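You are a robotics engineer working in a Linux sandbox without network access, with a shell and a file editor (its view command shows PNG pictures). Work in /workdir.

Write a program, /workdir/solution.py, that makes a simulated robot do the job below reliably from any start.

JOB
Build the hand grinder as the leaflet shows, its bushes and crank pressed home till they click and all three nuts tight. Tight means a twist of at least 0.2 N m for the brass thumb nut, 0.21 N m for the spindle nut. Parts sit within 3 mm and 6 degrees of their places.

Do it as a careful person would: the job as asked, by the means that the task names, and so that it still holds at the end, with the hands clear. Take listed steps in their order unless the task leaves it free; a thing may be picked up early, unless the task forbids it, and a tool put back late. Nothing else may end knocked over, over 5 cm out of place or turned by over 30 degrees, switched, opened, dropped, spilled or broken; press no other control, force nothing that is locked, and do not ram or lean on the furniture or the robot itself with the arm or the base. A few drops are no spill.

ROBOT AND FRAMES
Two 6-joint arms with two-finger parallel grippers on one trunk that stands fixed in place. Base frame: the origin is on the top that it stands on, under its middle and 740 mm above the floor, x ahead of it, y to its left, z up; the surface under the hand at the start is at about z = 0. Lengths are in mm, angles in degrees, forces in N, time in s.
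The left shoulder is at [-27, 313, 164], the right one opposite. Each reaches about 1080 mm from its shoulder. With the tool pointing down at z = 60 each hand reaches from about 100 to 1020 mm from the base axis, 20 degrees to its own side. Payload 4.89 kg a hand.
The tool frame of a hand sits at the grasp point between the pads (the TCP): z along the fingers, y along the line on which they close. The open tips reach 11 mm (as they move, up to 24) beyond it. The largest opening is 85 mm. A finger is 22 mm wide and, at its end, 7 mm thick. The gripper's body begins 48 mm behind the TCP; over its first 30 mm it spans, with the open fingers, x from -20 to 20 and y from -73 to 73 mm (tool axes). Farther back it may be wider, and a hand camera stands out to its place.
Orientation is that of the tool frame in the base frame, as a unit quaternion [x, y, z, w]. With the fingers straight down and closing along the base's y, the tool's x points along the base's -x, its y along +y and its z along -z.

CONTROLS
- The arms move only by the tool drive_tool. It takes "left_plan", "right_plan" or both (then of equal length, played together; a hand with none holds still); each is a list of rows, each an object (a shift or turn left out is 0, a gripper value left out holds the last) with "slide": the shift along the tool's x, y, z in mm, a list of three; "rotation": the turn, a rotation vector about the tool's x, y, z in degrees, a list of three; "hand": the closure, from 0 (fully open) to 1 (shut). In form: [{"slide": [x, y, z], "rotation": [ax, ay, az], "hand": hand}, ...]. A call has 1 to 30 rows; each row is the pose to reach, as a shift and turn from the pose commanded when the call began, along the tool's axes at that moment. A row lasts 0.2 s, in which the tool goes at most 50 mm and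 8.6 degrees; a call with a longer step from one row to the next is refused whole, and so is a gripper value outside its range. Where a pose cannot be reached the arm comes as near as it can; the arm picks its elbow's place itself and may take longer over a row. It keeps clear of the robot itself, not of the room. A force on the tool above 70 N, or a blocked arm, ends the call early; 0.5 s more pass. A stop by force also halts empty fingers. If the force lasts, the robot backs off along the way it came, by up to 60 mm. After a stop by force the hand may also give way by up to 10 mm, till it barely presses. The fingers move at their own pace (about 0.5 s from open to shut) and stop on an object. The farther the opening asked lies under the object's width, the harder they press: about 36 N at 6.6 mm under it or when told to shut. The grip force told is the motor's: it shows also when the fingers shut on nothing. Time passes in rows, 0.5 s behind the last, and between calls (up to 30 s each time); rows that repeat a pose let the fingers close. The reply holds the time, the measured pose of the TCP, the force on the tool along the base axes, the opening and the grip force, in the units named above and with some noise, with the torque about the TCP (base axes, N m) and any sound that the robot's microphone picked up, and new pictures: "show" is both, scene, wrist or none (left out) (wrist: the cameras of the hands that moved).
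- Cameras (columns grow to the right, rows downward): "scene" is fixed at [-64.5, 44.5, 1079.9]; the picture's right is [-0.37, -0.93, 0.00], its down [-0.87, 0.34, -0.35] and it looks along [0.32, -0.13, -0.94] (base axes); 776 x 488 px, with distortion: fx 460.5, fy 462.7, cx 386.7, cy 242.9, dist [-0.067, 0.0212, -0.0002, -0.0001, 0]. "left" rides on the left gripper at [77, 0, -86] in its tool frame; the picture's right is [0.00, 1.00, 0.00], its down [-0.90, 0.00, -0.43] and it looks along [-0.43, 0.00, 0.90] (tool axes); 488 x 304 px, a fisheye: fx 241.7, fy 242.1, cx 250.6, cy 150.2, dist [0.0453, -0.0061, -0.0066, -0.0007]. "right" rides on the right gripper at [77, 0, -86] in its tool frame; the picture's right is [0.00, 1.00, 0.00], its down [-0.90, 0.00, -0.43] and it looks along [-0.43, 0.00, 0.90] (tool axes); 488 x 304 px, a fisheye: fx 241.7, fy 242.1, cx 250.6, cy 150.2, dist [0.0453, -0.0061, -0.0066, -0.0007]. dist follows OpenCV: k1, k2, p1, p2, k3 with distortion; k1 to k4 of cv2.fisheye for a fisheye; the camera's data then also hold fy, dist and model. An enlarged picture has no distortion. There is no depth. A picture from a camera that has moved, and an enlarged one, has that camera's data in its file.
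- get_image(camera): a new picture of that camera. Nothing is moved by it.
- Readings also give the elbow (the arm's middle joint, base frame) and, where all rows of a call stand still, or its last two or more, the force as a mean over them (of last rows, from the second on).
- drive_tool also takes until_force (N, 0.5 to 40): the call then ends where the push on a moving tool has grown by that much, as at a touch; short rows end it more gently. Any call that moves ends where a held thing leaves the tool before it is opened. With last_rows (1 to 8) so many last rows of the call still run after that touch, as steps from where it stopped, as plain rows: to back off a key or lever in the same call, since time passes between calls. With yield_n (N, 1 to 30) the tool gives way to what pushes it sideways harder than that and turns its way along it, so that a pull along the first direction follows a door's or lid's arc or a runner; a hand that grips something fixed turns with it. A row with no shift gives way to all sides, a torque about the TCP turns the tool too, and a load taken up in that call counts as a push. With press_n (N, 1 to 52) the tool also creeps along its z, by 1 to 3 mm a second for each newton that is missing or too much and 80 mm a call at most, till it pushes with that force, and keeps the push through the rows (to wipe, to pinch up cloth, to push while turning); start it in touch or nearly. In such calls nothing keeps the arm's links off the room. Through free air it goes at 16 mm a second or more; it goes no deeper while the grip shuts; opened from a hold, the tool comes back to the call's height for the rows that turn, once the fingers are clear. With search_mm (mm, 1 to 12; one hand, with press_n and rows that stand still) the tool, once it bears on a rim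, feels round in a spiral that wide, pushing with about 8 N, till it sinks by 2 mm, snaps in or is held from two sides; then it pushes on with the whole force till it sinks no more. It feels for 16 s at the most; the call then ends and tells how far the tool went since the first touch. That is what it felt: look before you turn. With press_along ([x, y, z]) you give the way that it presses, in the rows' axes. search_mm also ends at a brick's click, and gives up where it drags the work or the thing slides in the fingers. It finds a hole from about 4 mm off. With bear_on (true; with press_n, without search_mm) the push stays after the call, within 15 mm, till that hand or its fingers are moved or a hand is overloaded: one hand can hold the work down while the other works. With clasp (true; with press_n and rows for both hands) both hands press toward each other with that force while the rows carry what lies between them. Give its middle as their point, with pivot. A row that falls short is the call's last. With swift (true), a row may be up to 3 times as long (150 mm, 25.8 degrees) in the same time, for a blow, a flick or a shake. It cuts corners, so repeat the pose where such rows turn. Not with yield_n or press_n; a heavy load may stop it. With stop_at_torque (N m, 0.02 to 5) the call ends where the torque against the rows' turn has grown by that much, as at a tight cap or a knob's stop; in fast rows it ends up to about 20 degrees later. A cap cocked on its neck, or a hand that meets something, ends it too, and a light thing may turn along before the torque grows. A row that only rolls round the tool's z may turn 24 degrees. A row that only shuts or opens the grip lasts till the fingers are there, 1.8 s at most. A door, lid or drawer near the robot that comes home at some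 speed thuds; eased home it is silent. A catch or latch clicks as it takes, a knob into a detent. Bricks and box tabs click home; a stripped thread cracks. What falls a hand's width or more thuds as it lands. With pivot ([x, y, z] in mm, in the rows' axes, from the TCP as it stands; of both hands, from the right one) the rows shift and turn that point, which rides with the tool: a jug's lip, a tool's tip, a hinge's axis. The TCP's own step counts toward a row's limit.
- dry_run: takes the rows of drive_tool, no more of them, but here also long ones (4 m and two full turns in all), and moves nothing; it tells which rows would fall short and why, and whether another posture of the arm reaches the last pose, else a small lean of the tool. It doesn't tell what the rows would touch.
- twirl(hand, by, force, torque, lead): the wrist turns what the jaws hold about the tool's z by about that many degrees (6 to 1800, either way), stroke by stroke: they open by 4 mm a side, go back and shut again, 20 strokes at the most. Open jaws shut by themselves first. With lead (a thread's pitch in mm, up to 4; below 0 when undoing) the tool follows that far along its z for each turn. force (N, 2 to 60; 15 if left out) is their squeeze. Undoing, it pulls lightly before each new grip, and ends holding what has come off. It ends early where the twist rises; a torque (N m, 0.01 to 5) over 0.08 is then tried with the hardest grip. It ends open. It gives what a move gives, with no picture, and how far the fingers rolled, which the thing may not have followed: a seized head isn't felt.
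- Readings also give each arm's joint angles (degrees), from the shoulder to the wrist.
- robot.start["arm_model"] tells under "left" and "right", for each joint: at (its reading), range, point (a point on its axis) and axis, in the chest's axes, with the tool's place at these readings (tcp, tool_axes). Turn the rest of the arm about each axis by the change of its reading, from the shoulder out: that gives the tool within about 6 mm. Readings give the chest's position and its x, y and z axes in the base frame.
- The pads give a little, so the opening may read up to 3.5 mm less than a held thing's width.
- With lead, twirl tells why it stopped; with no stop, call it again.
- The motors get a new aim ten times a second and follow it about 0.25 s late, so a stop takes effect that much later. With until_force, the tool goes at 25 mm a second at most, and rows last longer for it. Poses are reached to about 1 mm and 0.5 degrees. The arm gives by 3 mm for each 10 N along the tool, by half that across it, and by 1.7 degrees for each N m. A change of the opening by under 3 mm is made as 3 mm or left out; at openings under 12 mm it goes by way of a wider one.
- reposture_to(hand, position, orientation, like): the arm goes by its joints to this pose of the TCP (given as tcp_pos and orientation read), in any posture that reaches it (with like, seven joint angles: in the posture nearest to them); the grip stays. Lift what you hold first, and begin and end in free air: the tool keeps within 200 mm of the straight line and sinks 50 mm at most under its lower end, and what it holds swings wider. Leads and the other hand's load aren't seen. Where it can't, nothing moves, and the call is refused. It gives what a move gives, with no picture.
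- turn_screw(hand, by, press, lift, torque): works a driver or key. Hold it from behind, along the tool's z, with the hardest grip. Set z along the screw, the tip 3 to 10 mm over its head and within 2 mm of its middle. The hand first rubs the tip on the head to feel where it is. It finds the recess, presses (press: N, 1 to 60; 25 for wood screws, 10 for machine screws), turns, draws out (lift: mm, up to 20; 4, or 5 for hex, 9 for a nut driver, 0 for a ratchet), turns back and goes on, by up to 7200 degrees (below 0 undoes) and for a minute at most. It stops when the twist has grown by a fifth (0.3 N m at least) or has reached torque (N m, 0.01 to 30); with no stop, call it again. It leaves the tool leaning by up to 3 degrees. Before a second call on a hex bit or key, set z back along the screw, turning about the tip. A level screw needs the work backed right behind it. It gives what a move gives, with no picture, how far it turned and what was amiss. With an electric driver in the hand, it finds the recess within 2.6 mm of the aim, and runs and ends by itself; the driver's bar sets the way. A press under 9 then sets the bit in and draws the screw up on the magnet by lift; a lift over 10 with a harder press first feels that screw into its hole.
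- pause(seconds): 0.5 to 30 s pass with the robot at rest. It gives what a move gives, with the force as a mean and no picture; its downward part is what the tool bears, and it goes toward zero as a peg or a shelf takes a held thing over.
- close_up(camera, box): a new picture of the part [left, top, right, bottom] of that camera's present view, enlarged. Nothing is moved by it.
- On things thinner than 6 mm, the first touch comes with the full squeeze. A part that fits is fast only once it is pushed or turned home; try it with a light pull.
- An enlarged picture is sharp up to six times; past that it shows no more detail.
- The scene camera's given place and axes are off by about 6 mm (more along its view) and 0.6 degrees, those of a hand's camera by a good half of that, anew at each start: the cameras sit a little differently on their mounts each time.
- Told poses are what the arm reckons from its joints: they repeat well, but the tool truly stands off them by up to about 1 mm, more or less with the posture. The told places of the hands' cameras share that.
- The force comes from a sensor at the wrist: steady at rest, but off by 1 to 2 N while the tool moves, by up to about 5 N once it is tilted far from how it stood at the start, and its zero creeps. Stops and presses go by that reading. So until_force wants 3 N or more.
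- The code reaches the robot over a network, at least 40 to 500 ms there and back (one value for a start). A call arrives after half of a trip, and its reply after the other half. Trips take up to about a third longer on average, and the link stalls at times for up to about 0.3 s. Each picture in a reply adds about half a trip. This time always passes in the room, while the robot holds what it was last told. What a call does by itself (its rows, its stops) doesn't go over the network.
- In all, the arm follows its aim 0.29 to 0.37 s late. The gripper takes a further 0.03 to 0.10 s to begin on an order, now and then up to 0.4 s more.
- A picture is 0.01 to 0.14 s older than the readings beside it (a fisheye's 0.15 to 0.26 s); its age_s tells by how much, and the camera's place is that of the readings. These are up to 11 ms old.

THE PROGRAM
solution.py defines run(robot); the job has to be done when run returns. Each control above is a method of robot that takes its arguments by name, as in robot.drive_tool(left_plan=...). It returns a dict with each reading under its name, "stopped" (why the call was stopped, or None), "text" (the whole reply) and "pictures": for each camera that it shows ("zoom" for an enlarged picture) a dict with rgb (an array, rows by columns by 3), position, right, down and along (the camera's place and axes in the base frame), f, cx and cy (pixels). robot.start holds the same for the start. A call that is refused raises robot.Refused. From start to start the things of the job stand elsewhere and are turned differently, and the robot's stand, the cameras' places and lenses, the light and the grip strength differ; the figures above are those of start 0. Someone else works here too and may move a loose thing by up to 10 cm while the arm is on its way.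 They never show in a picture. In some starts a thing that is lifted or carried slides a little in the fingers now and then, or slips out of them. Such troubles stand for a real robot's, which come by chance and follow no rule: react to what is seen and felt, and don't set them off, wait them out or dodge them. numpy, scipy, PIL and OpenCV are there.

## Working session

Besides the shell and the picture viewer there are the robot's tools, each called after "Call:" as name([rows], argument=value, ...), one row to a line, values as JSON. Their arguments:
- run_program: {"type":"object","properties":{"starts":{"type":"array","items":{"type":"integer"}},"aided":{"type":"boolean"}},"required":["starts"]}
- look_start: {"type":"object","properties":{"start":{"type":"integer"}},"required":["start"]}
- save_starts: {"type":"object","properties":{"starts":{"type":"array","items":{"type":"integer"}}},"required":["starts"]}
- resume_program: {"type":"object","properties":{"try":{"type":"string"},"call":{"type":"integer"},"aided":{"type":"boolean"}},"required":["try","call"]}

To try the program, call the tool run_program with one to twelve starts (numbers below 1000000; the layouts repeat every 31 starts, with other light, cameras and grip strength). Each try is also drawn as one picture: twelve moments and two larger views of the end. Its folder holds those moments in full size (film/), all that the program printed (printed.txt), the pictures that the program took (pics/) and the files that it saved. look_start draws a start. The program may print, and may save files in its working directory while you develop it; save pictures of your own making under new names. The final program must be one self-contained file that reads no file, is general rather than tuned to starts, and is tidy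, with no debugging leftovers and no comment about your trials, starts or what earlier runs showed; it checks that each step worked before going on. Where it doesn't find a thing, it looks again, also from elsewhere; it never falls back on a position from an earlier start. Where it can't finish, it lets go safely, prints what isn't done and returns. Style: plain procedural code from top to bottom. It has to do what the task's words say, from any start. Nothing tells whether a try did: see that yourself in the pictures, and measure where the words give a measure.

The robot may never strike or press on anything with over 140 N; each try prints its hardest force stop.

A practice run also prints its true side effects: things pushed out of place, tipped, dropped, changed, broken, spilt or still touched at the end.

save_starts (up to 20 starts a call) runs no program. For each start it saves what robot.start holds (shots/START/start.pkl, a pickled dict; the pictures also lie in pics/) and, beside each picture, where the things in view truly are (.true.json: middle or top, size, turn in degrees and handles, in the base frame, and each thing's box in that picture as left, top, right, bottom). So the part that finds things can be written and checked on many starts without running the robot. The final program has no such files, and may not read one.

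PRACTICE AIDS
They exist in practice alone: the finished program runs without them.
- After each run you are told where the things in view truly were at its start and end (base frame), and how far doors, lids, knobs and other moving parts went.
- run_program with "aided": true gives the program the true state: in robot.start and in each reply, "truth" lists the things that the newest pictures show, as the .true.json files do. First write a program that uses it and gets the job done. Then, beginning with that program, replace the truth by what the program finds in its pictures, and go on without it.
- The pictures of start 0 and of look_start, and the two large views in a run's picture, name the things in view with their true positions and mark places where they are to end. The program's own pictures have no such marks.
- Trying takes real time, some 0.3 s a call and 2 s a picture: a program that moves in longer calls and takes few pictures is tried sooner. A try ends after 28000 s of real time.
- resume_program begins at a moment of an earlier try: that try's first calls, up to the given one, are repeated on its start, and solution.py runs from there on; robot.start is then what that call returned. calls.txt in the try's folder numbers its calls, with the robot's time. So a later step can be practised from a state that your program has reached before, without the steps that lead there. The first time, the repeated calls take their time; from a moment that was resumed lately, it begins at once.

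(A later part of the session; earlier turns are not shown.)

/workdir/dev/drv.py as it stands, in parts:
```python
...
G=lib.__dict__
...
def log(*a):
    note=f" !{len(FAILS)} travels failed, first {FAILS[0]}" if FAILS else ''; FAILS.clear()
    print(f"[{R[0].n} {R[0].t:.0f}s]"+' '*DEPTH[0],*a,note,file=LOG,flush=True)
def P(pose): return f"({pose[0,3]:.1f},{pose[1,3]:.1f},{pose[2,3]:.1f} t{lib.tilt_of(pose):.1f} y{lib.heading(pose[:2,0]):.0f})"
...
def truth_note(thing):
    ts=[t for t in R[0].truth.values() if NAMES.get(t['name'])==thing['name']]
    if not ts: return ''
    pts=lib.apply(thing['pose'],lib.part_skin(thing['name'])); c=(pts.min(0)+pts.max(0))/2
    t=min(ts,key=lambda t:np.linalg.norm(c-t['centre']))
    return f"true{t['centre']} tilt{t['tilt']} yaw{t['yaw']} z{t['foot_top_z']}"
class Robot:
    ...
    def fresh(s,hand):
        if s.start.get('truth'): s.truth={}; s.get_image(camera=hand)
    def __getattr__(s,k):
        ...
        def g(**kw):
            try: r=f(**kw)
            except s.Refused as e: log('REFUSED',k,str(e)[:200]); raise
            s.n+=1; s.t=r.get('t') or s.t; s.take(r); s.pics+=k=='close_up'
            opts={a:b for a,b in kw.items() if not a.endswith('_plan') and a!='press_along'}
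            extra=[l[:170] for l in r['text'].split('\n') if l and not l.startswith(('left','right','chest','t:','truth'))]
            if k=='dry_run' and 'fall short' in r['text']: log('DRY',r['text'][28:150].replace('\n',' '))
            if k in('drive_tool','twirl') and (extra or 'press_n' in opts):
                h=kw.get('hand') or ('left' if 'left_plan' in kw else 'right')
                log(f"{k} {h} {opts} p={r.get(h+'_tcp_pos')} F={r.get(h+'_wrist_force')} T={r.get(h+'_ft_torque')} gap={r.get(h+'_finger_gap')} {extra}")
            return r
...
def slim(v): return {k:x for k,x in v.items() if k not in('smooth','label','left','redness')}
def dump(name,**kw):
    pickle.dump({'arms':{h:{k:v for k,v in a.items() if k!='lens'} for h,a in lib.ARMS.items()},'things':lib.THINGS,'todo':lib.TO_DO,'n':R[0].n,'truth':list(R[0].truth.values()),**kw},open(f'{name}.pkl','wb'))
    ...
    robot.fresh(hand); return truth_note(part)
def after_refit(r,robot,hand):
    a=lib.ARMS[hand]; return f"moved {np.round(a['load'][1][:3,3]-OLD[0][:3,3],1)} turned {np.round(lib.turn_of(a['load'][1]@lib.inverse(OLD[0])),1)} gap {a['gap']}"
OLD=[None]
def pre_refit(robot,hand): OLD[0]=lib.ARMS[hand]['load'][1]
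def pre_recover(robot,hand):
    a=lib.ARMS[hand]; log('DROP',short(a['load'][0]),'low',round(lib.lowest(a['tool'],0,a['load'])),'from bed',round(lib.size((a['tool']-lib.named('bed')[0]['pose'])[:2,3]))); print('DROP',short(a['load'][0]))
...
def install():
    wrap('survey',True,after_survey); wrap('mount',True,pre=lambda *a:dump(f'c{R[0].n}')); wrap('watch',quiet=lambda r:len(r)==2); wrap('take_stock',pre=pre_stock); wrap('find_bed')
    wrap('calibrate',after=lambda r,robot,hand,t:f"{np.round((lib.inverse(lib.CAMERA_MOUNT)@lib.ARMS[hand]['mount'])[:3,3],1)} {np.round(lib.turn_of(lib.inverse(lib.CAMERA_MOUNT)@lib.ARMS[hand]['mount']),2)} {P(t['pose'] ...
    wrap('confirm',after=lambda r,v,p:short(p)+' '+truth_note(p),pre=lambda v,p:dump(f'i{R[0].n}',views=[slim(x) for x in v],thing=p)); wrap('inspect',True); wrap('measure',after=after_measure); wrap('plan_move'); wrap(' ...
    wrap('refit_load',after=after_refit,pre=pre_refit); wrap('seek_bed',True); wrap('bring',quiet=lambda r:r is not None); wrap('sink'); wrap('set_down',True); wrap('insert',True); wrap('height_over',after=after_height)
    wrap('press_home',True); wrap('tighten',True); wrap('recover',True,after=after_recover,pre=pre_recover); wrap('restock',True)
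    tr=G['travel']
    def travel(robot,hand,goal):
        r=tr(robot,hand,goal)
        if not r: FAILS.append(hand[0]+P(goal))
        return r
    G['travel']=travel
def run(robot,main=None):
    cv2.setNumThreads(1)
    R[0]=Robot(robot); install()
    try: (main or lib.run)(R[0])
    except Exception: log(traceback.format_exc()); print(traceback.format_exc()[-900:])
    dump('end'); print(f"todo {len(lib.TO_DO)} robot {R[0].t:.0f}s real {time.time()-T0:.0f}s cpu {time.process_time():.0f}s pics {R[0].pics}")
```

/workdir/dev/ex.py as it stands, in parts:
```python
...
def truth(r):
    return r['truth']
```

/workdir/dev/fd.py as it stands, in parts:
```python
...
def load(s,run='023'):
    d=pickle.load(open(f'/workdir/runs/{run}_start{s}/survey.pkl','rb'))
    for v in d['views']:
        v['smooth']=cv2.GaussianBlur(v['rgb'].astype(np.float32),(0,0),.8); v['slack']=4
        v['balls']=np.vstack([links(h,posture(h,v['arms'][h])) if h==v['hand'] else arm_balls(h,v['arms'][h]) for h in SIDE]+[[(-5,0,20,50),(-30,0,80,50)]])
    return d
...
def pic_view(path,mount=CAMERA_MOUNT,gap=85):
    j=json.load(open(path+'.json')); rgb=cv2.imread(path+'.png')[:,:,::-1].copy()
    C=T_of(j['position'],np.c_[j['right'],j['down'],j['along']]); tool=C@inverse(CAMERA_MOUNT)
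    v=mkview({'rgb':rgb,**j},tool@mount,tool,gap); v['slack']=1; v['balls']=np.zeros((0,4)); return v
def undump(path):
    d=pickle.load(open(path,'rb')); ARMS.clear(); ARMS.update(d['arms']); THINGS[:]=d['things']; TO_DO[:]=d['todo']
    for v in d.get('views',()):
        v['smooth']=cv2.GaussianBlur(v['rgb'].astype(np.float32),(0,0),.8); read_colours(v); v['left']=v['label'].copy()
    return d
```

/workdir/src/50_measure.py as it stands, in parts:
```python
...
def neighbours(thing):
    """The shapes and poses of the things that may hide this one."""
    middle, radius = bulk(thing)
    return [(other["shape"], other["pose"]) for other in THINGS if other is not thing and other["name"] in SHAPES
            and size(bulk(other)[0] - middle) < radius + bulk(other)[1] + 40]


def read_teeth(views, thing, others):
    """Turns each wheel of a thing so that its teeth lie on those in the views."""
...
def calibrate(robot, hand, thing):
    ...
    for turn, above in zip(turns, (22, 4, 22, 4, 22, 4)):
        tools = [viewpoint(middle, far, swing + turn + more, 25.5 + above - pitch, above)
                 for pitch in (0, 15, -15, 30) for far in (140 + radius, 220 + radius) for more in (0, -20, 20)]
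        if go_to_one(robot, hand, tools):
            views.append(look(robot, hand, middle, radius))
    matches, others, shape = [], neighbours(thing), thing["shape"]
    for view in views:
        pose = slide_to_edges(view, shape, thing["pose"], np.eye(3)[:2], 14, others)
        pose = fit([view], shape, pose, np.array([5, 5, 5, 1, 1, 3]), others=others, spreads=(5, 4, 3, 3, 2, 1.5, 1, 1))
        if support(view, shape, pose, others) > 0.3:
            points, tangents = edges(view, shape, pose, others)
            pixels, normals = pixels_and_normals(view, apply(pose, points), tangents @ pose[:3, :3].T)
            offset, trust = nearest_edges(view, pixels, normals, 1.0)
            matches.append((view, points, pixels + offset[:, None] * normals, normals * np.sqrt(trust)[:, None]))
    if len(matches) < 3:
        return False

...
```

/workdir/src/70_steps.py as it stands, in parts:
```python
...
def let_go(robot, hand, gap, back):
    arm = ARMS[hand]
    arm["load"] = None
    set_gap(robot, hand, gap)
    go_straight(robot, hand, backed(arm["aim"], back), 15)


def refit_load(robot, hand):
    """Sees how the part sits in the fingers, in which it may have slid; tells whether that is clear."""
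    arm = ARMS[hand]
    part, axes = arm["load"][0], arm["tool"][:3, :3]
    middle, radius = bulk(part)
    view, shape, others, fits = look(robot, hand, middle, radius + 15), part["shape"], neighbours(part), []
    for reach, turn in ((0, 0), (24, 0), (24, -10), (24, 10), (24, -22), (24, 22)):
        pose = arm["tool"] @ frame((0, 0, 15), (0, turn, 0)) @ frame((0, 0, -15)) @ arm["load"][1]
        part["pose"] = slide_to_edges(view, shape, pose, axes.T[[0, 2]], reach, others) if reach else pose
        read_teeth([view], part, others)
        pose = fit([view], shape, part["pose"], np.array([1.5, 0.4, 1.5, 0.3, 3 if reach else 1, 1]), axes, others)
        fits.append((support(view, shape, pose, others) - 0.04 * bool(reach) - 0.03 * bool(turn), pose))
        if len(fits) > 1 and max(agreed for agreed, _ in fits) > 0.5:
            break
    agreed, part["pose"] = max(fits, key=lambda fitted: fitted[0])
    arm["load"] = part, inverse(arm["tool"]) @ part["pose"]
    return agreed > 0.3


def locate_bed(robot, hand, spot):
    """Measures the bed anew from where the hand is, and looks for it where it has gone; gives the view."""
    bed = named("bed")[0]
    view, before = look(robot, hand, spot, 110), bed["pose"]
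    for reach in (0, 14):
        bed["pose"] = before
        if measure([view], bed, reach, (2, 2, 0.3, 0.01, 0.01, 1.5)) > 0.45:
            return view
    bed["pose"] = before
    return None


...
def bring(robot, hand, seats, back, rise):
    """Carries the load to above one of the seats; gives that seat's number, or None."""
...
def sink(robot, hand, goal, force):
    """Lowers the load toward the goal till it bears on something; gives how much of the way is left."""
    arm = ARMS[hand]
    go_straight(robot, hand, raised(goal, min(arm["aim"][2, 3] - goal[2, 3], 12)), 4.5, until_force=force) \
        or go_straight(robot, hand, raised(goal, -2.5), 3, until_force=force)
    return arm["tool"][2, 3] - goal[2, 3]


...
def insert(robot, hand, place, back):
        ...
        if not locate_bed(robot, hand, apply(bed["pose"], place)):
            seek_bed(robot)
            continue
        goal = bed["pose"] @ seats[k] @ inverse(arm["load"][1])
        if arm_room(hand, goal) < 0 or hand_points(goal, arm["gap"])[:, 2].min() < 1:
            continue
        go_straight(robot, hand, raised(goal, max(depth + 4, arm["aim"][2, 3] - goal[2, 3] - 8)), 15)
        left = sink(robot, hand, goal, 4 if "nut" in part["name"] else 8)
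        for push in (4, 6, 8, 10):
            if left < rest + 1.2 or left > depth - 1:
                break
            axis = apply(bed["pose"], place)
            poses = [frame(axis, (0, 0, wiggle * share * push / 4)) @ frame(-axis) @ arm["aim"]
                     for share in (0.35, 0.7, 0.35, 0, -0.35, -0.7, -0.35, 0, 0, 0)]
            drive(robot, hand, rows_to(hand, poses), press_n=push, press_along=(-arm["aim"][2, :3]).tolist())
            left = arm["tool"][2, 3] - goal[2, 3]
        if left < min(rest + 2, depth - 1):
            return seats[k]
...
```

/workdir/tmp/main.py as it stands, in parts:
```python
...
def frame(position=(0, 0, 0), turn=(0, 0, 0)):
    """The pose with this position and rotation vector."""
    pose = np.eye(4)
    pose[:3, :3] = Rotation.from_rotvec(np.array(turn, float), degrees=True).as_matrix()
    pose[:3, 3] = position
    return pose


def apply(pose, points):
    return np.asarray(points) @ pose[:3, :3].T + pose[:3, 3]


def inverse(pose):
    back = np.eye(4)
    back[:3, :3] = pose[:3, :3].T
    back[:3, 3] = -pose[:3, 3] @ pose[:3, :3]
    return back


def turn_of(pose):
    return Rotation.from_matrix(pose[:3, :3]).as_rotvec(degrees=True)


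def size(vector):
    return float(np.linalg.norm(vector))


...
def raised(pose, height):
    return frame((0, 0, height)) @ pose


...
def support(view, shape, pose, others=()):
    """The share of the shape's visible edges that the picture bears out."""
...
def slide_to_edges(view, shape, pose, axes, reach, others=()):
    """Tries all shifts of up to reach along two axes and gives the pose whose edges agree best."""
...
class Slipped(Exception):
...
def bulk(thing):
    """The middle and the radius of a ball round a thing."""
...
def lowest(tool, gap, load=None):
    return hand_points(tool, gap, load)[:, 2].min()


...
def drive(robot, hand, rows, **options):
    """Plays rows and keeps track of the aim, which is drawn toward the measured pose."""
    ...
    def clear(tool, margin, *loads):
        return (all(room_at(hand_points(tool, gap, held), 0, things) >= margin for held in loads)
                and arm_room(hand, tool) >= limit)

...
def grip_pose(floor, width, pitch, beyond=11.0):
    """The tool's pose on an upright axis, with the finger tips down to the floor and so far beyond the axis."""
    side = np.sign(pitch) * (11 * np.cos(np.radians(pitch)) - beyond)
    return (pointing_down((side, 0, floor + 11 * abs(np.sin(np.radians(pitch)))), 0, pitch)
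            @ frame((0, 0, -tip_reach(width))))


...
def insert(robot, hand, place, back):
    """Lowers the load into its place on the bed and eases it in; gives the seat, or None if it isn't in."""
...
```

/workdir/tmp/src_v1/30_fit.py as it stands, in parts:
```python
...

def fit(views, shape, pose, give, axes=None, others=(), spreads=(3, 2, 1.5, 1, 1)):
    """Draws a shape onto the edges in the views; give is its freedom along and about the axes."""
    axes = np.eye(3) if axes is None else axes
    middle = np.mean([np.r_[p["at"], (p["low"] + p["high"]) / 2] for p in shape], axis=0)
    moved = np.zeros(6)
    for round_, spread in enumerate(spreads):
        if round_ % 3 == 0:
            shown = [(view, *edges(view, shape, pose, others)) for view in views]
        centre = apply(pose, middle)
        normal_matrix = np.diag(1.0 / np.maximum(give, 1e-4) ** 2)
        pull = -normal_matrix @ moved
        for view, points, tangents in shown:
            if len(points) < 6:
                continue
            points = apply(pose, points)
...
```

View /workdir/tmp/a.png

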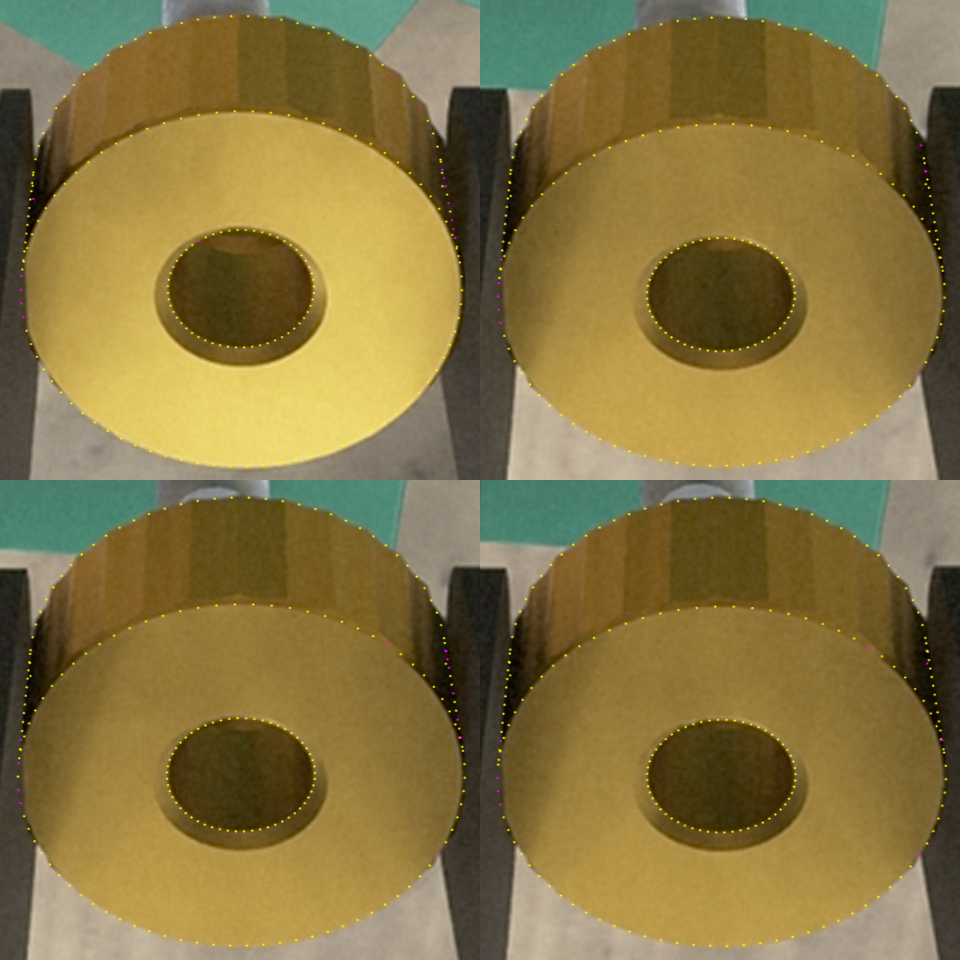

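```bash
cd /workdir; cat > tmp/t1.py <<'E'
import sys; sys.path.insert(0,'dev')
from fd import *
d=undump('runs/032_start12/end.pkl')
mount=ARMS['left']['mount']
print([ (t['name'],t['pose'][:3,3]) for t in THINGS if t['name']=='thumb nut'])
v=pic_view(f'runs/032_start12/pics/506_zoom',mount,27.3)
tool=v['tool']; axes=tool[:3,:3]; shape=SHAPES['thumb nut']
g=grip_pose(4,26.6,0); load=inverse(g)
print(load)
for yaw in (0,20,124):
  L0=load@frame(turn=(0,0,yaw))
  for reach, turn in ((0, 0), (24, 0), (24, -10), (24, 10)):
    pose = tool @ frame((0, 0, 15), (0, turn, 0)) @ frame((0, 0, -15)) @ L0
    p = slide_to_edges(v, shape, pose, axes.T[[0, 2]], reach) if reach else pose
    pose = fit([v], shape, p, np.array([1.5, 0.4, 1.5, 0.3, 3 if reach else 1, 1]), axes)
    L=inverse(tool)@pose
    print(reach,turn,(inverse(tool)@p)[:3,3]-L0[:3,3],round(support(v,shape,pose),3),L[:3,3]-L0[:3,3],turn_of(L@inverse(L0)))
E
python tmp/t1.py; cat runs/032_start12/pics/506_zoom.json | head -c 600; grep -n calibrate runs/032_start12/log.txt | cut -c1-200
```

```text
[('thumb nut', array([282.219, -62.436,  99.389]))]
[[-1.     0.    -0.     0.   ]
 [ 0.     1.     0.     0.   ]
 [ 0.     0.    -1.    27.996]
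 [ 0.     0.     0.     1.   ]]
0 0 [0.002 0.001 0.001] 0.881 [0.256 0.221 0.188] [-0.044  0.327  0.003]
24 0 [-0.598  0.001  1.201] 0.877 [0.11  0.217 0.41 ] [-0.052  0.427  0.005]
24 -10 [  4.945   0.    -10.397] 0.631 [ 4.252  0.023 -9.86 ] [  0.043 -11.22    0.075]
24 10 [1.659 0.001 1.604] 0.702 [0.629 0.205 1.427] [ 0.036  4.758 -0.017]
0 0 [0.002 0.001 0.001] 0.872 [0.217 0.224 0.228] [-0.047  0.299  0.003]
24 0 [-0.598  0.001  1.201] 0.876 [0.024 0.216 0.503] [-0.044  0.356  0.003]
24 -10 [  4.945   0.    -10.397] 0.636 [ 4.253  0.025 -9.75 ] [  0.042 -10.784   0.072]
24 10 [1.659 0.001 1.604] 0.695 [0.614 0.202 1.48 ] [ 0.038  4.819 -0.021]
0 0 [0.002 0.001 0.001] 0.883 [0.22  0.227 0.225] [-0.054  0.315  0.003]
24 0 [-0.598  0.001  1.201] 0.877 [0.05  0.216 0.469] [-0.047  0.367  0.003]
24 -10 [  4.945   0.    -10.397] 0.636 [ 4.23   0.02  -9.739] [  0.046 -10.882   0.079]
24 10 [1.659 0.001 1.604] 0.697 [0.594 0.202 1.452] [ 0.046  4.684 -0.022]
{"position": [238.9, -0.7, 224.3], "right": [0.8146, 0.58, 0.0011], "down": [0.5237, -0.7363, 0.4286], "along": [0.2494, -0.3485, -0.9035], "f": 886.2, "cx": 219.3, "cy": 66.0, "age_s": 0.212}7:[62 87s]  calibrate(left bed(282.1,30.7,0.0 t0.0 y90)s0.80) -> True [-3.6 -0.4 -2.4] [0.45 0.02 0.13] (280.9,29.2,0.0 t0.0 y91)  
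8:[83 113s]  calibrate(right bed(280.9,29.2,0.0 t0.0 y91)s0.80) -> True [1.5 2.9 6.7] [ 0.34  0.01 -0.06] (280.9,29.6,0.0 t0.0 y91)  
```

```bash
cd /workdir; cat > tmp/t1.py <<'E'
import sys; sys.path.insert(0,'dev')
from fd import *
d=undump('runs/032_start12/end.pkl')
mount=ARMS['left']['mount']
v=pic_view(f'runs/032_start12/pics/506_zoom',mount,27.3)
tool=v['tool']; axes=tool[:3,:3]; shape=SHAPES['thumb nut']
g=grip_pose(4,26.6,0); load=inverse(g)
for dy in (-.8,-.4,.4,.8):
 for dx in (-.7,.7):
  L0=frame((dx,dy,.4))@load
  out=[]
  for reach, turn in ((0, 0), (24, 0)):
   for sp in ((3,2,1.5,1,1),(8,6,4,3,2,1.5,1,1)):
    pose = tool @ frame((0, 0, 15), (0, turn, 0)) @ frame((0, 0, -15)) @ L0
    p = slide_to_edges(v, shape, pose, axes.T[[0, 2]], reach) if reach else pose
    pose = fit([v], shape, p, np.array([1.5, 0.4, 1.5, 0.3, 3 if reach else 1, 1]), axes,spreads=sp)
    L=inverse(tool)@pose
    out.append(f"{support(v,shape,pose):.2f} {np.round(L[:3,3]-load[:3,3],1)}")
  print(dx,dy,out)
E
python tmp/t1.py
```

```text
-0.7 -0.8 ['0.59 [ 0.2 -0.7 -0.5]', '0.88 [0.2 0.2 0.3]', '0.69 [ 3.4 -0.6 -4.3]', '0.73 [ 3.6 -0.5 -3.9]']
0.7 -0.8 ['0.60 [ 1.2 -0.7 -0.5]', '0.88 [0.3 0.2 0.1]', '0.69 [ 3.2 -0.6 -4.6]', '0.72 [ 3.6 -0.5 -4. ]']
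-0.7 -0.4 ['0.59 [-0.3 -0.2  0.1]', '0.88 [0.2 0.2 0.3]', '0.73 [ 3.2 -0.5 -3.4]', '0.82 [ 1.5  0.1 -1.2]']
0.7 -0.4 ['0.66 [ 0.4 -0.2  0.2]', '0.88 [0.3 0.2 0.1]', '0.70 [ 2.8 -0.5 -4. ]', '0.72 [ 3.3 -0.4 -3.7]']
-0.7 0.4 ['0.88 [0.  0.2 0.5]', '0.88 [0.2 0.2 0.3]', '0.88 [ 0.6  0.3 -0.1]', '0.88 [ 0.5  0.3 -0.1]']
0.7 0.4 ['0.86 [ 0.5  0.3 -0.2]', '0.88 [0.4 0.3 0.1]', '0.88 [ 0.5  0.3 -0. ]', '0.88 [0.4 0.3 0. ]']
-0.7 0.8 ['0.68 [0.1 0.6 0.3]', '0.88 [0.3 0.3 0.2]', '0.85 [ 0.7  0.4 -0.4]', '0.88 [ 0.5  0.3 -0.1]']
0.7 0.8 ['0.85 [ 0.6  0.4 -0.3]', '0.88 [0.4 0.3 0. ]', '0.85 [ 0.6  0.4 -0.2]', '0.88 [0.4 0.3 0. ]']
```

```bash
cd /workdir; python - <<'E'
import re
def sub(f,a,b):
    s=open(f).read(); assert s.count(a)==1,(f,a,s.count(a)); open(f,'w').write(s.replace(a,b))
sub('src/30_fit.py','''def fit(views, shape, pose, give, axes=None, others=(), spreads=(3, 2, 1.5, 1, 1)):
    """Draws a shape onto the edges in the views; give is its freedom along and about the axes."""
    axes = np.eye(3) if axes is None else axes
    middle = np.mean([np.r_[p["at"], (p["low"] + p["high"]) / 2] for p in shape], axis=0)
    moved = np.zeros(6)
    for round_, spread in enumerate(spreads):
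''','''def fit(views, shape, pose, give, axes=None, others=(), reach=1.3):
    """Draws a shape onto the edges within reach in the views; give is its freedom along and about the axes."""
    axes = np.eye(3) if axes is None else axes
    middle = np.mean([np.r_[p["at"], (p["low"] + p["high"]) / 2] for p in shape], axis=0)
    widest = np.clip(reach * views[0]["f"] / size(apply(pose, middle) - views[0]["pose"][:3, 3]), 3, 9)
    moved = np.zeros(6)
    for round_, spread in enumerate([*np.geomspace(widest, 1, 3 + int(widest / 2)), 1, 1]):
''')
sub('src/50_measure.py','others=others, spreads=(5, 4, 3, 3, 2, 1.5, 1, 1))','others=others, reach=3)')
s=open('src/70_steps.py').read()
a=s.index('def refit_load'); b=s.index('def locate_bed')
s=s[:a]+'''def refit_load(robot, hand):
    """Sees how the part sits in the fingers, in which it may have slid; tells whether that is clear."""
    arm = ARMS[hand]
    part, axes = arm["load"][0], arm["tool"][:3, :3]
    middle, radius = bulk(part)
    view, shape, others, fits = look(robot, hand, middle, radius + 15), part["shape"], neighbours(part), []
    for reach, turn in ((0, 0), (24, 0), (24, -10), (24, 10), (24, -22), (24, 22), (24, -36), (24, 36)):
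        pose = arm["tool"] @ frame((0, 0, 15), (0, turn, 0)) @ frame((0, 0, -15)) @ arm["load"][1]
        give = (3, 0.6, 3, 0.3, 8, 1) if reach else (1, 0.6, 0.4, 0.3, 1, 1)
        part["pose"] = slide_to_edges(view, shape, pose, axes.T[[0, 2]], reach, others) if reach else pose
        for _ in range(2):
            read_teeth([view], part, others)
            part["pose"] = fit([view], shape, part["pose"], np.array(give), axes, others)
        fits.append((support(view, shape, part["pose"], others) - 0.025 * bool(reach), part["pose"]))
        if len(fits) > 1 and max(agreed for agreed, _ in fits) > 0.75:
            break
    agreed, part["pose"] = max(fits, key=lambda fitted: fitted[0])
    read_teeth([view], part, others)
    arm["load"] = part, inverse(arm["tool"]) @ part["pose"]
    return agreed > 0.35


'''+s[b:]
s=s.replace('''    arm = ARMS[hand]
    k = bring(robot, hand, places, back, 30)
    if k is None:
        return False
    refit_load(robot, hand)
    goal = places[k] @ inverse(arm["load"][1])
''','''    arm = ARMS[hand]

    def feasible(place):
        return raised(place, max(4 - lowest(place @ inverse(arm["load"][1]), arm["gap"]), 0))

    k = bring(robot, hand, [feasible(place) for place in places], back, 30)
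    if k is None:
        return False
    refit_load(robot, hand)
    goal = feasible(places[k]) @ inverse(arm["load"][1])
''')
s=s.replace('''        for push in (4, 6, 8, 10):
''','''        if attempt and left > depth - 1:
            drive(robot, hand, [{}] * 3, press_n=8, search_mm=4, press_along=(-arm["aim"][2, :3]).tolist())
            goal[:2, 3] = arm["aim"][:2, 3]
            left = sink(robot, hand, goal, 4)
        for push in (4, 6, 8, 10):
''')
open('src/70_steps.py','w').write(s)
sub('dev/drv.py','''def after_refit(r,robot,hand):
    a=lib.ARMS[hand]; return f"moved {np.round(a['load'][1][:3,3]-OLD[0][:3,3],1)} turned {np.round(lib.turn_of(a['load'][1]@lib.inverse(OLD[0])),1)} gap {a['gap']}"
''','''def after_refit(r,robot,hand):
    a=lib.ARMS[hand]; robot.fresh(hand); dump(f'r{R[0].n}',views=[slim(LAST[0])],hand=hand,old=OLD[0])
    return f"moved {np.round(a['load'][1][:3,3]-OLD[0][:3,3],1)} turned {np.round(lib.turn_of(a['load'][1]@lib.inverse(OLD[0])),1)} gap {a['gap']} {P(a['load'][0]['pose'])} {truth_note(a['load'][0])}"
LAST=[None]
''')
sub('dev/drv.py','''    G['travel']=travel
''','''    G['travel']=travel
    lk=G['look']
    def look(*a):
        LAST[0]=lk(*a); return LAST[0]
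    G['look']=look
''')
sub('dev/drv.py','''            if k in('drive_tool','twirl') and''','''            if k=='twirl' and s.start.get('truth'):
                s.fresh(kw['hand']); log('truth',[(t['name'],t['centre'],t['yaw']) for t in s.truth.values() if any(w in t['name'] for w in('crank','spindle','bed','stone'))])
            if k in('drive_tool','twirl') and''')
E
grep -n "spreads" src/*.py; cat dev/aid.py | head -20
```

```text
"""Development helpers: truth-based things, checkpoints, tracing."""
import sys; sys.path.insert(0,'/workdir/dev')
import lib
from lib import *
NAMES={'grinder bed':'bed','bronze bush':'bush','pinion spindle':'pinion','double gear':'double gear','drive gear':'drive gear','spacer pillar':'pillar','bridge bar':'bridge','steel flange':'flange','small grindstone':'stone','tool rest':'tool rest','brass thumb nut':'thumb nut','spindle nut':'spindle nut','hand crank':'crank'}
def true_pose(t):
    n=NAMES[t['name']]; c=np.array(t['centre'],float); z=t['foot_top_z'][0]
    off={'bed':(0,9,0),'crank':(-19,0,0)}.get(n,(0,0,0))
    return frame((c[0],c[1],z),(0,0,t['yaw']))@frame(off)
def from_truth(truth):
    for t in truth:
        if t['name'] in NAMES: THINGS.append(new_thing(NAMES[t['name']],true_pose(t)))

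class Trace:
    def __init__(s,robot,verbose=True): s.r=robot; s.Refused=robot.Refused; s.start=robot.start; s.n=0; s.verbose=verbose; s.truth=robot.start.get('truth'); s.last=None
    def __getattr__(s,k):
        f=getattr(s.r,k)
        def g(**kw):
            r=f(**kw); s.n+=1; s.last=r
            if r.get('truth'): s.truth=r['truth']
```

Call:
run_program(starts=[12,1], aided=true)

```text
start 12: the program ran to its end; ended at 1738 s after 995 calls; force stops 1, the hardest at 81 N; side effects: none; picture: runs/033_start12/film.png
truly, at the start (base frame, mm): grinder bed middle [290.0, 29.0, 49.0], turned 91.0 degrees; drive gear middle [356.0, 532.0, 46.0], turned 150.0 degrees; double gear middle [555.0, 402.0, 34.0], turned 173.0 degrees; pinion spindle middle [309.0, 234.0, 56.0], turned -105.0 degrees; spacer pillar middle [423.0, -126.0, 50.0], turned -89.0 degrees; spacer pillar middle [424.0, -181.0, 50.0], turned -89.0 degrees; bridge bar middle [398.0, 37.0, 5.0], turned -94.0 degrees; steel flange middle [170.0, -84.0, 4.0], turned -139.0 degrees; small grindstone middle [49.0, -163.0, 8.0], turned 101.0 degrees; steel flange middle [238.0, -270.0, 4.0], turned 58.0 degrees; tool rest middle [593.0, -326.0, 42.0], turned -47.0 degrees; bronze bush middle [231.0, 412.0, 11.0], turned 52.0 degrees; bronze bush middle [78.0, 249.0, 11.0], turned -88.0 degrees; bronze bush middle [148.0, 135.0, 11.0], turned -137.0 degrees; brass thumb nut middle [484.0, 47.0, 7.0], turned -20.0 degrees; brass thumb nut middle [141.0, 82.0, 7.0], turned 151.0 degrees
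truly, at the end (base frame, mm): grinder bed middle [289.0, 30.0, 49.0], turned 91.0 degrees; drive gear middle [281.0, -16.0, 66.0], turned -41.0 degrees; double gear middle [280.0, 30.0, 54.0], turned -120.0 degrees; pinion spindle middle [279.0, 76.0, 76.0], turned -93.0 degrees; bridge bar middle [280.0, 30.0, 76.0], turned -89.0 degrees; small grindstone middle [278.0, 76.0, 99.0], turned -102.0 degrees; steel flange middle [278.0, 76.0, 111.0], turned -129.0 degrees; tool rest middle [323.0, 76.0, 57.0], turned -88.0 degrees; brass thumb nut middle [282.0, -62.0, 88.0], turned -61.0 degrees; brass thumb nut middle [278.0, 122.0, 88.0], turned 139.0 degrees; spindle nut middle [194.0, -390.0, 8.0], turned 106.0 degrees; hand crank middle [265.0, -28.0, 126.0], turned 37.0 degrees; tape measure middle [650.0, -420.0, 33.0], turned -110.0 degrees; peg block middle [425.0, -226.0, 18.0], turned -89.0 degrees; battery cell middle [435.0, -715.0, 26.0], turned 90.0 degrees; battery cell middle [375.0, -715.0, 26.0], turned 90.0 degrees
Stopped: no crank is found. Not done: crank, spindle nut.
todo 2 robot 1738s real 1448s cpu 179s pics 212

start 1: the program ran to its end; ended at 1780 s after 898 calls; force stops 0; side effects: manifold leaflet was pushed out of place; picture: runs/033_start1/film.png
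truly, at the start (base frame, mm): grinder bed middle [168.0, -128.0, 49.0], turned 19.0 degrees; drive gear middle [231.0, 67.0, 46.0], turned -4.0 degrees; double gear middle [324.0, 101.0, 34.0], turned -78.0 degrees; pinion spindle middle [234.0, -248.0, 56.0], turned -130.0 degrees; spacer pillar middle [448.0, -298.0, 50.0], turned -90.0 degrees; spacer pillar middle [448.0, -353.0, 50.0], turned -90.0 degrees; bridge bar middle [420.0, -150.0, 5.0], turned -90.0 degrees; steel flange middle [353.0, -104.0, 4.0], turned 52.0 degrees; small grindstone middle [270.0, -457.0, 8.0], turned -4.0 degrees; steel flange middle [327.0, -345.0, 4.0], turned 63.0 degrees; tool rest middle [263.0, -632.0, 42.0], turned -115.0 degrees; bronze bush middle [202.0, -8.0, 11.0], turned 133.0 degrees; bronze bush middle [286.0, 231.0, 11.0], turned -69.0 degrees; bronze bush middle [488.0, 200.0, 11.0], turned 138.0 degrees; brass thumb nut middle [542.0, -413.0, 7.0], turned 25.0 degrees; brass thumb nut middle [341.0, -427.0, 7.0], turned 163.0 degrees
truly, at the end (base frame, mm): grinder bed middle [167.0, -127.0, 49.0], turned 18.0 degrees; drive gear middle [121.0, -134.0, 66.0], turned -117.0 degrees; double gear middle [165.0, -119.0, 54.0], turned -30.0 degrees; pinion spindle middle [209.0, -104.0, 76.0], turned -101.0 degrees; spacer pillar middle [252.0, -90.0, 43.0], turned -116.0 degrees; spacer pillar middle [77.0, -148.0, 43.0], turned -23.0 degrees; bridge bar middle [165.0, -119.0, 76.0], turned -162.0 degrees; small grindstone middle [209.0, -104.0, 99.0], turned 57.0 degrees; tool rest middle [263.0, -632.0, 42.0], turned -115.0 degrees; bronze bush middle [121.0, -133.0, 27.0], turned 35.0 degrees; brass thumb nut middle [77.0, -148.0, 88.0], turned 102.0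 degrees; brass thumb nut middle [252.0, -90.0, 88.0], turned 168.0 degrees; spindle nut middle [364.0, -259.0, 8.0], turned 173.0 degrees; hand crank middle [448.0, -488.0, 50.0], turned 90.0 degrees; plug block middle [380.0, 720.0, 12.0], turned -90.0 degrees
DROP bush(161.4,134.8,22.0 t0.5 y-16)s0.93
DROP pillar(446.5,-352.5,46.6 t0.0 y-0)s0.71
DROP bridge(381.1,-161.6,43.3 t0.3 y-100)s0.89
Stopped: no flange is found. Not done: flange, tool rest, crank, spindle nut.
todo 4 robot 1780s real 1352s cpu 182s pics 192
```

```bash
cd /workdir; python dev/lg.py 033_start12 033_start1 | cut -c1-1500
```

```text
== 033_start12
!1 !6 [#82 survey] 
#82 112s bush : .81 CT.93 Lc71 .83 rf0/1 .83 s1.8 .80 .85 h1.85 snap 
#118 176s bush : .84 CT.89 Rc75 TAKEFAIL#127 !3 .81 CT.85 Rc95 .84 rf1/1 .83 s2.1 .83 .91 h1.99 snap 
#162 243s bush : .83 CT.92 Lc107p25 .90 rf0/1 .82 s1.7 .78 .90 h2.33 snap 
#199 295s pinion : .77 CT.86 Lc26 .75 rf0/0 .80 s-0.2 .82 .84 h-0.83 
#225 327s double gear : .71 CT.84 Lc34 .78 rf1/1 .82 s0.6 .79 .90 h0.07 
#252 367s pillar : .78 CT.73 Rc39 .90 rf0/0 .80 s0.3 .78 .84 h-0.58 
#285 421s pillar : .70 .26 .69 CT.58 Rc38 .93 rf0/0 .82 s-0.0 .86 .89 h0.01 
#311 459s drive gear : .44 .33 .89 CT.69 Lc29 .88 rf0/0 .84 s-0.9 .84 .93 h-0.64 
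#344 506s bridge : .93 CT.85 Lc54 .90 rf0/0 .85 s0.3 .79 .87 h-0.25 
#371 542s thumb nut : .88 CT.92 Lc47 .90 rf1/1 .84 s14.6 w w .84 .87 h6.76 .83 .85 h6.59 T T T T T .80 .87 h0.01 .81 .86 h0.40 T! .80 .90 h-0.37 
#431 795s thumb nut : .88 CT.96 Lc51 .90 rf0/1 .75 s8.0 .76 .88 h7.72 .76 .90 h7.30 T T T! .75 .90 h-0.70 
#473 999s flange : .81 CT.74 Rc53 .89 !2 rf0/0 .84 s0.9 .83 .80 h0.67 
#501 1040s stone : .86 CT.79 Lc43 .89 rf1/0 .74 s0.6 .76 .90 h1.26 
#531 1090s flange : .80 CT.78 Lc75 .90 rf1/1 .74 s1.4 w w .74 .75 h1.28 
#567 1149s tool rest : .84 CT.68 Rc43 .85 rf1/1 .75 s0.4 .76 .90 h0.54 
#597 1193s crank : .69 CT.73 Rc52 .73 rf0/0 .78 s1.9 .79 .54 h2.83 snap w [#633 press_home -> None] .40 .29 .67 CT.70 Lc49 .71 pop rf9/7 .81 s0.1 .79 .68 h3.23 snap w [#672 press_home -> None] .00 .00 .66 CT.66 Rc68 .71 pop rf5/1 .75 s2.4 .81 .50 h1.20 snap w [#714 press_home -> None] .23 .36 .70 CT.54 Lc73 .76 pop rf2/1 .81 s0.6 .82 .64 h6.02 snap w [#754 press_home -> None] .00 .00 .37 CF.64 <crank 281.7,-17.6,102.2 #764> [#764 restock([281, -36, 131] 130)] .20 .21 .23 CF.16/t82.2 <crank 259.4,14.3,28.9 #784> [#784 restock([221, -12, 40] 130)] [#795 restock([281, 30, 0] 900)] !4 STOP#879(['stops so far: 1, the hardest at 81 N', 'stopped in row 7 (right hand): the force on the ) !1 STOP#881(['stops so far: 1, the hardest at 81 N']  !1 travels failed, first r(215.5,-90.7,110.4 t15) !1 STOP#882(['stops so far: 1, the hardest at 81 N']) STOP#885(['stops so far: 1, the hardest at 81 N']) .24 .21 .23 CF.18/t81.5 <crank 314.8,-55.5,-2.5 #886> [#886 restock([294, -84, 15] 130)] STOP#888(['stops so far: 1, the hardest at 81 N']  !1 travels failed, first r(221.1,-58.5,197.3 t17) !1 STOP#891(['stops so far: 1, the hardest at 81 N']) STOP#892(['stops so far: 1, the hardest at 81 N']) STOP#894(['stops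 so far: 1, the hardest at 81 N']) STOP#895(['stops so far: 1, the hardest at 81 N']) STOP#898(['stops so far: 1, the hardest at 81 N']) STOP#899(['stops so far: 1, the hardest at 81 N']) STOP#902(['stops so far: 1, the hardest at 81 N']) STOP#903(['stops so far: 1, the hardest at 81 N']) S
== 033_start1
!6 !20 dry dry !1 dry !1 !1 [#99 survey] 
#99 165s bush : .84 .41 .84 CT.46 Rc71 .86 rf0/2 .85 s1.6 .84 .91 h2.20 snap 
#133 235s bush : .84 CT.93 Lc71 .88 STOP#155(['stopped in row 7 (left hand): the held thing left the tool; the commanded pose is now th) [#155 insert RAISED Slipped] [#155 DROP bush(161.4,134.8,22.0 t0.5 y-16)s0.93 low 22 from bed 254] [#157 restock([161, 135, 33] 130)] [#165 recover -> None [('bronze bush', [223.0, 180.0, 10.0], 75)]] .70 CT.96/t74.6 Rc144p50 .73 rf1/1 .83 s13.9 rf0/1 .82 s14.1 w s6.0 .83 .61 h5.68 snap 
#212 370s bush : .87 CT.67 Lc73 .86 rf0/1 .85 s2.0 .87 .90 h2.17 snap 
#251 437s pinion : .74 CT.84 Rc27 .77 rf0/1 .82 s0.3 .81 .81 h-0.18 
#283 482s double gear : .70 CT.85 Lc33 .84 rf1/1 .85 s10.7 w .82 .91 h0.53 
#317 535s pillar : .70 CT.68 Rc39 .86 rf1/1 .76 s0.4 .80 .89 h-0.50 
#349 589s pillar : .80 CT.71 Rc39 .88 STOP#363(['stopped in row 4 (right hand): the held thing left the tool; the commanded pose is now t) [#363 DROP pillar(446.5,-352.5,46.6 t0.0 y-0)s0.71 low 47 from bed 366] STOP#364(['stopped in row 2 (right hand): the held thing left the tool; the commanded pose is now t) [#365 restock([446, -352, 75] 130)] [#372 recover -> None []] .72 CT.72 Rc39 .88 rf1/1 .84 s0.4 .88 .86 h1.08 
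#398 670s drive gear : .88 CT.72 Lc31 .90 rf1/1 .80 s11.0 w w .84 .93 h0.20 
#431 725s bridge : .85 CT.89 Rc46 .92 STOP#451(['stopped in row 4 (right hand): the held thing left the tool; the commanded pose is now t) [#451 insert RAISED Slipped] [#451 DROP bridge(381.1,-161.6,43.3 t0.3 y-100)s0.89 low 43 from bed 221] [#453 restock([381, -162, 48] 130)] [#463 recover -> None []] .88 CT.87 Rc46 .93 rf4/0 .81 s0.5 .87 .89 h0.50 
#489 815s thumb nut : .89 CT.95 Rc51 .91 rf0/1 .82 s7.4 .81 .89 h6.75 .82 .87 h6.96 T T T! .81 .88 h-0.73 
#533 1027s thumb nut : .82 CT.95 Rc54 .89 dry dry !1 dry !1 dry !1 dry !1 [#553 bring(right [24] 32 29) -> None  cpu15  !1 travels failed, first r(77.3,-149.7,138.2 t179.8 y-154)] !1 [#553 insert -> None  cpu15] [#553 set_down(right 32 [48])] rf1/1 s-0.0 .80 CT.92 Lc47 .90 rf0/0 .80 s7.9 .86 .91 h7.14 .83 .86 h7.26 T T T! .84 .92 h-0.43 
#611 1311s flange : .72 !1 CT.70 Rc55 .81 rf0/0 .63 s1.4 w w w w .63 .67 h-0.16 
#650 1387s stone : .73 CT.77 Rc56p12 .87 rf1/0 .69 s0.7 .69 .86 h0.72 
#676 1429s flange : .66 CT.75 Rc73 .90 rf0/0 .78 s1.5 w w w w .75 .81 h2.31 .34 .00 .79 CF0.00 <flange 207.9,-104.3,107.2 #713> [#713 restock([207, -105, 112] 130)] [#723 restock([164, -119, 0] 900)] !18 [#807 restock([164, -119, 0] 900)] dry !2 !2 [#898 mount RAISED Trouble no flange is found] 
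```

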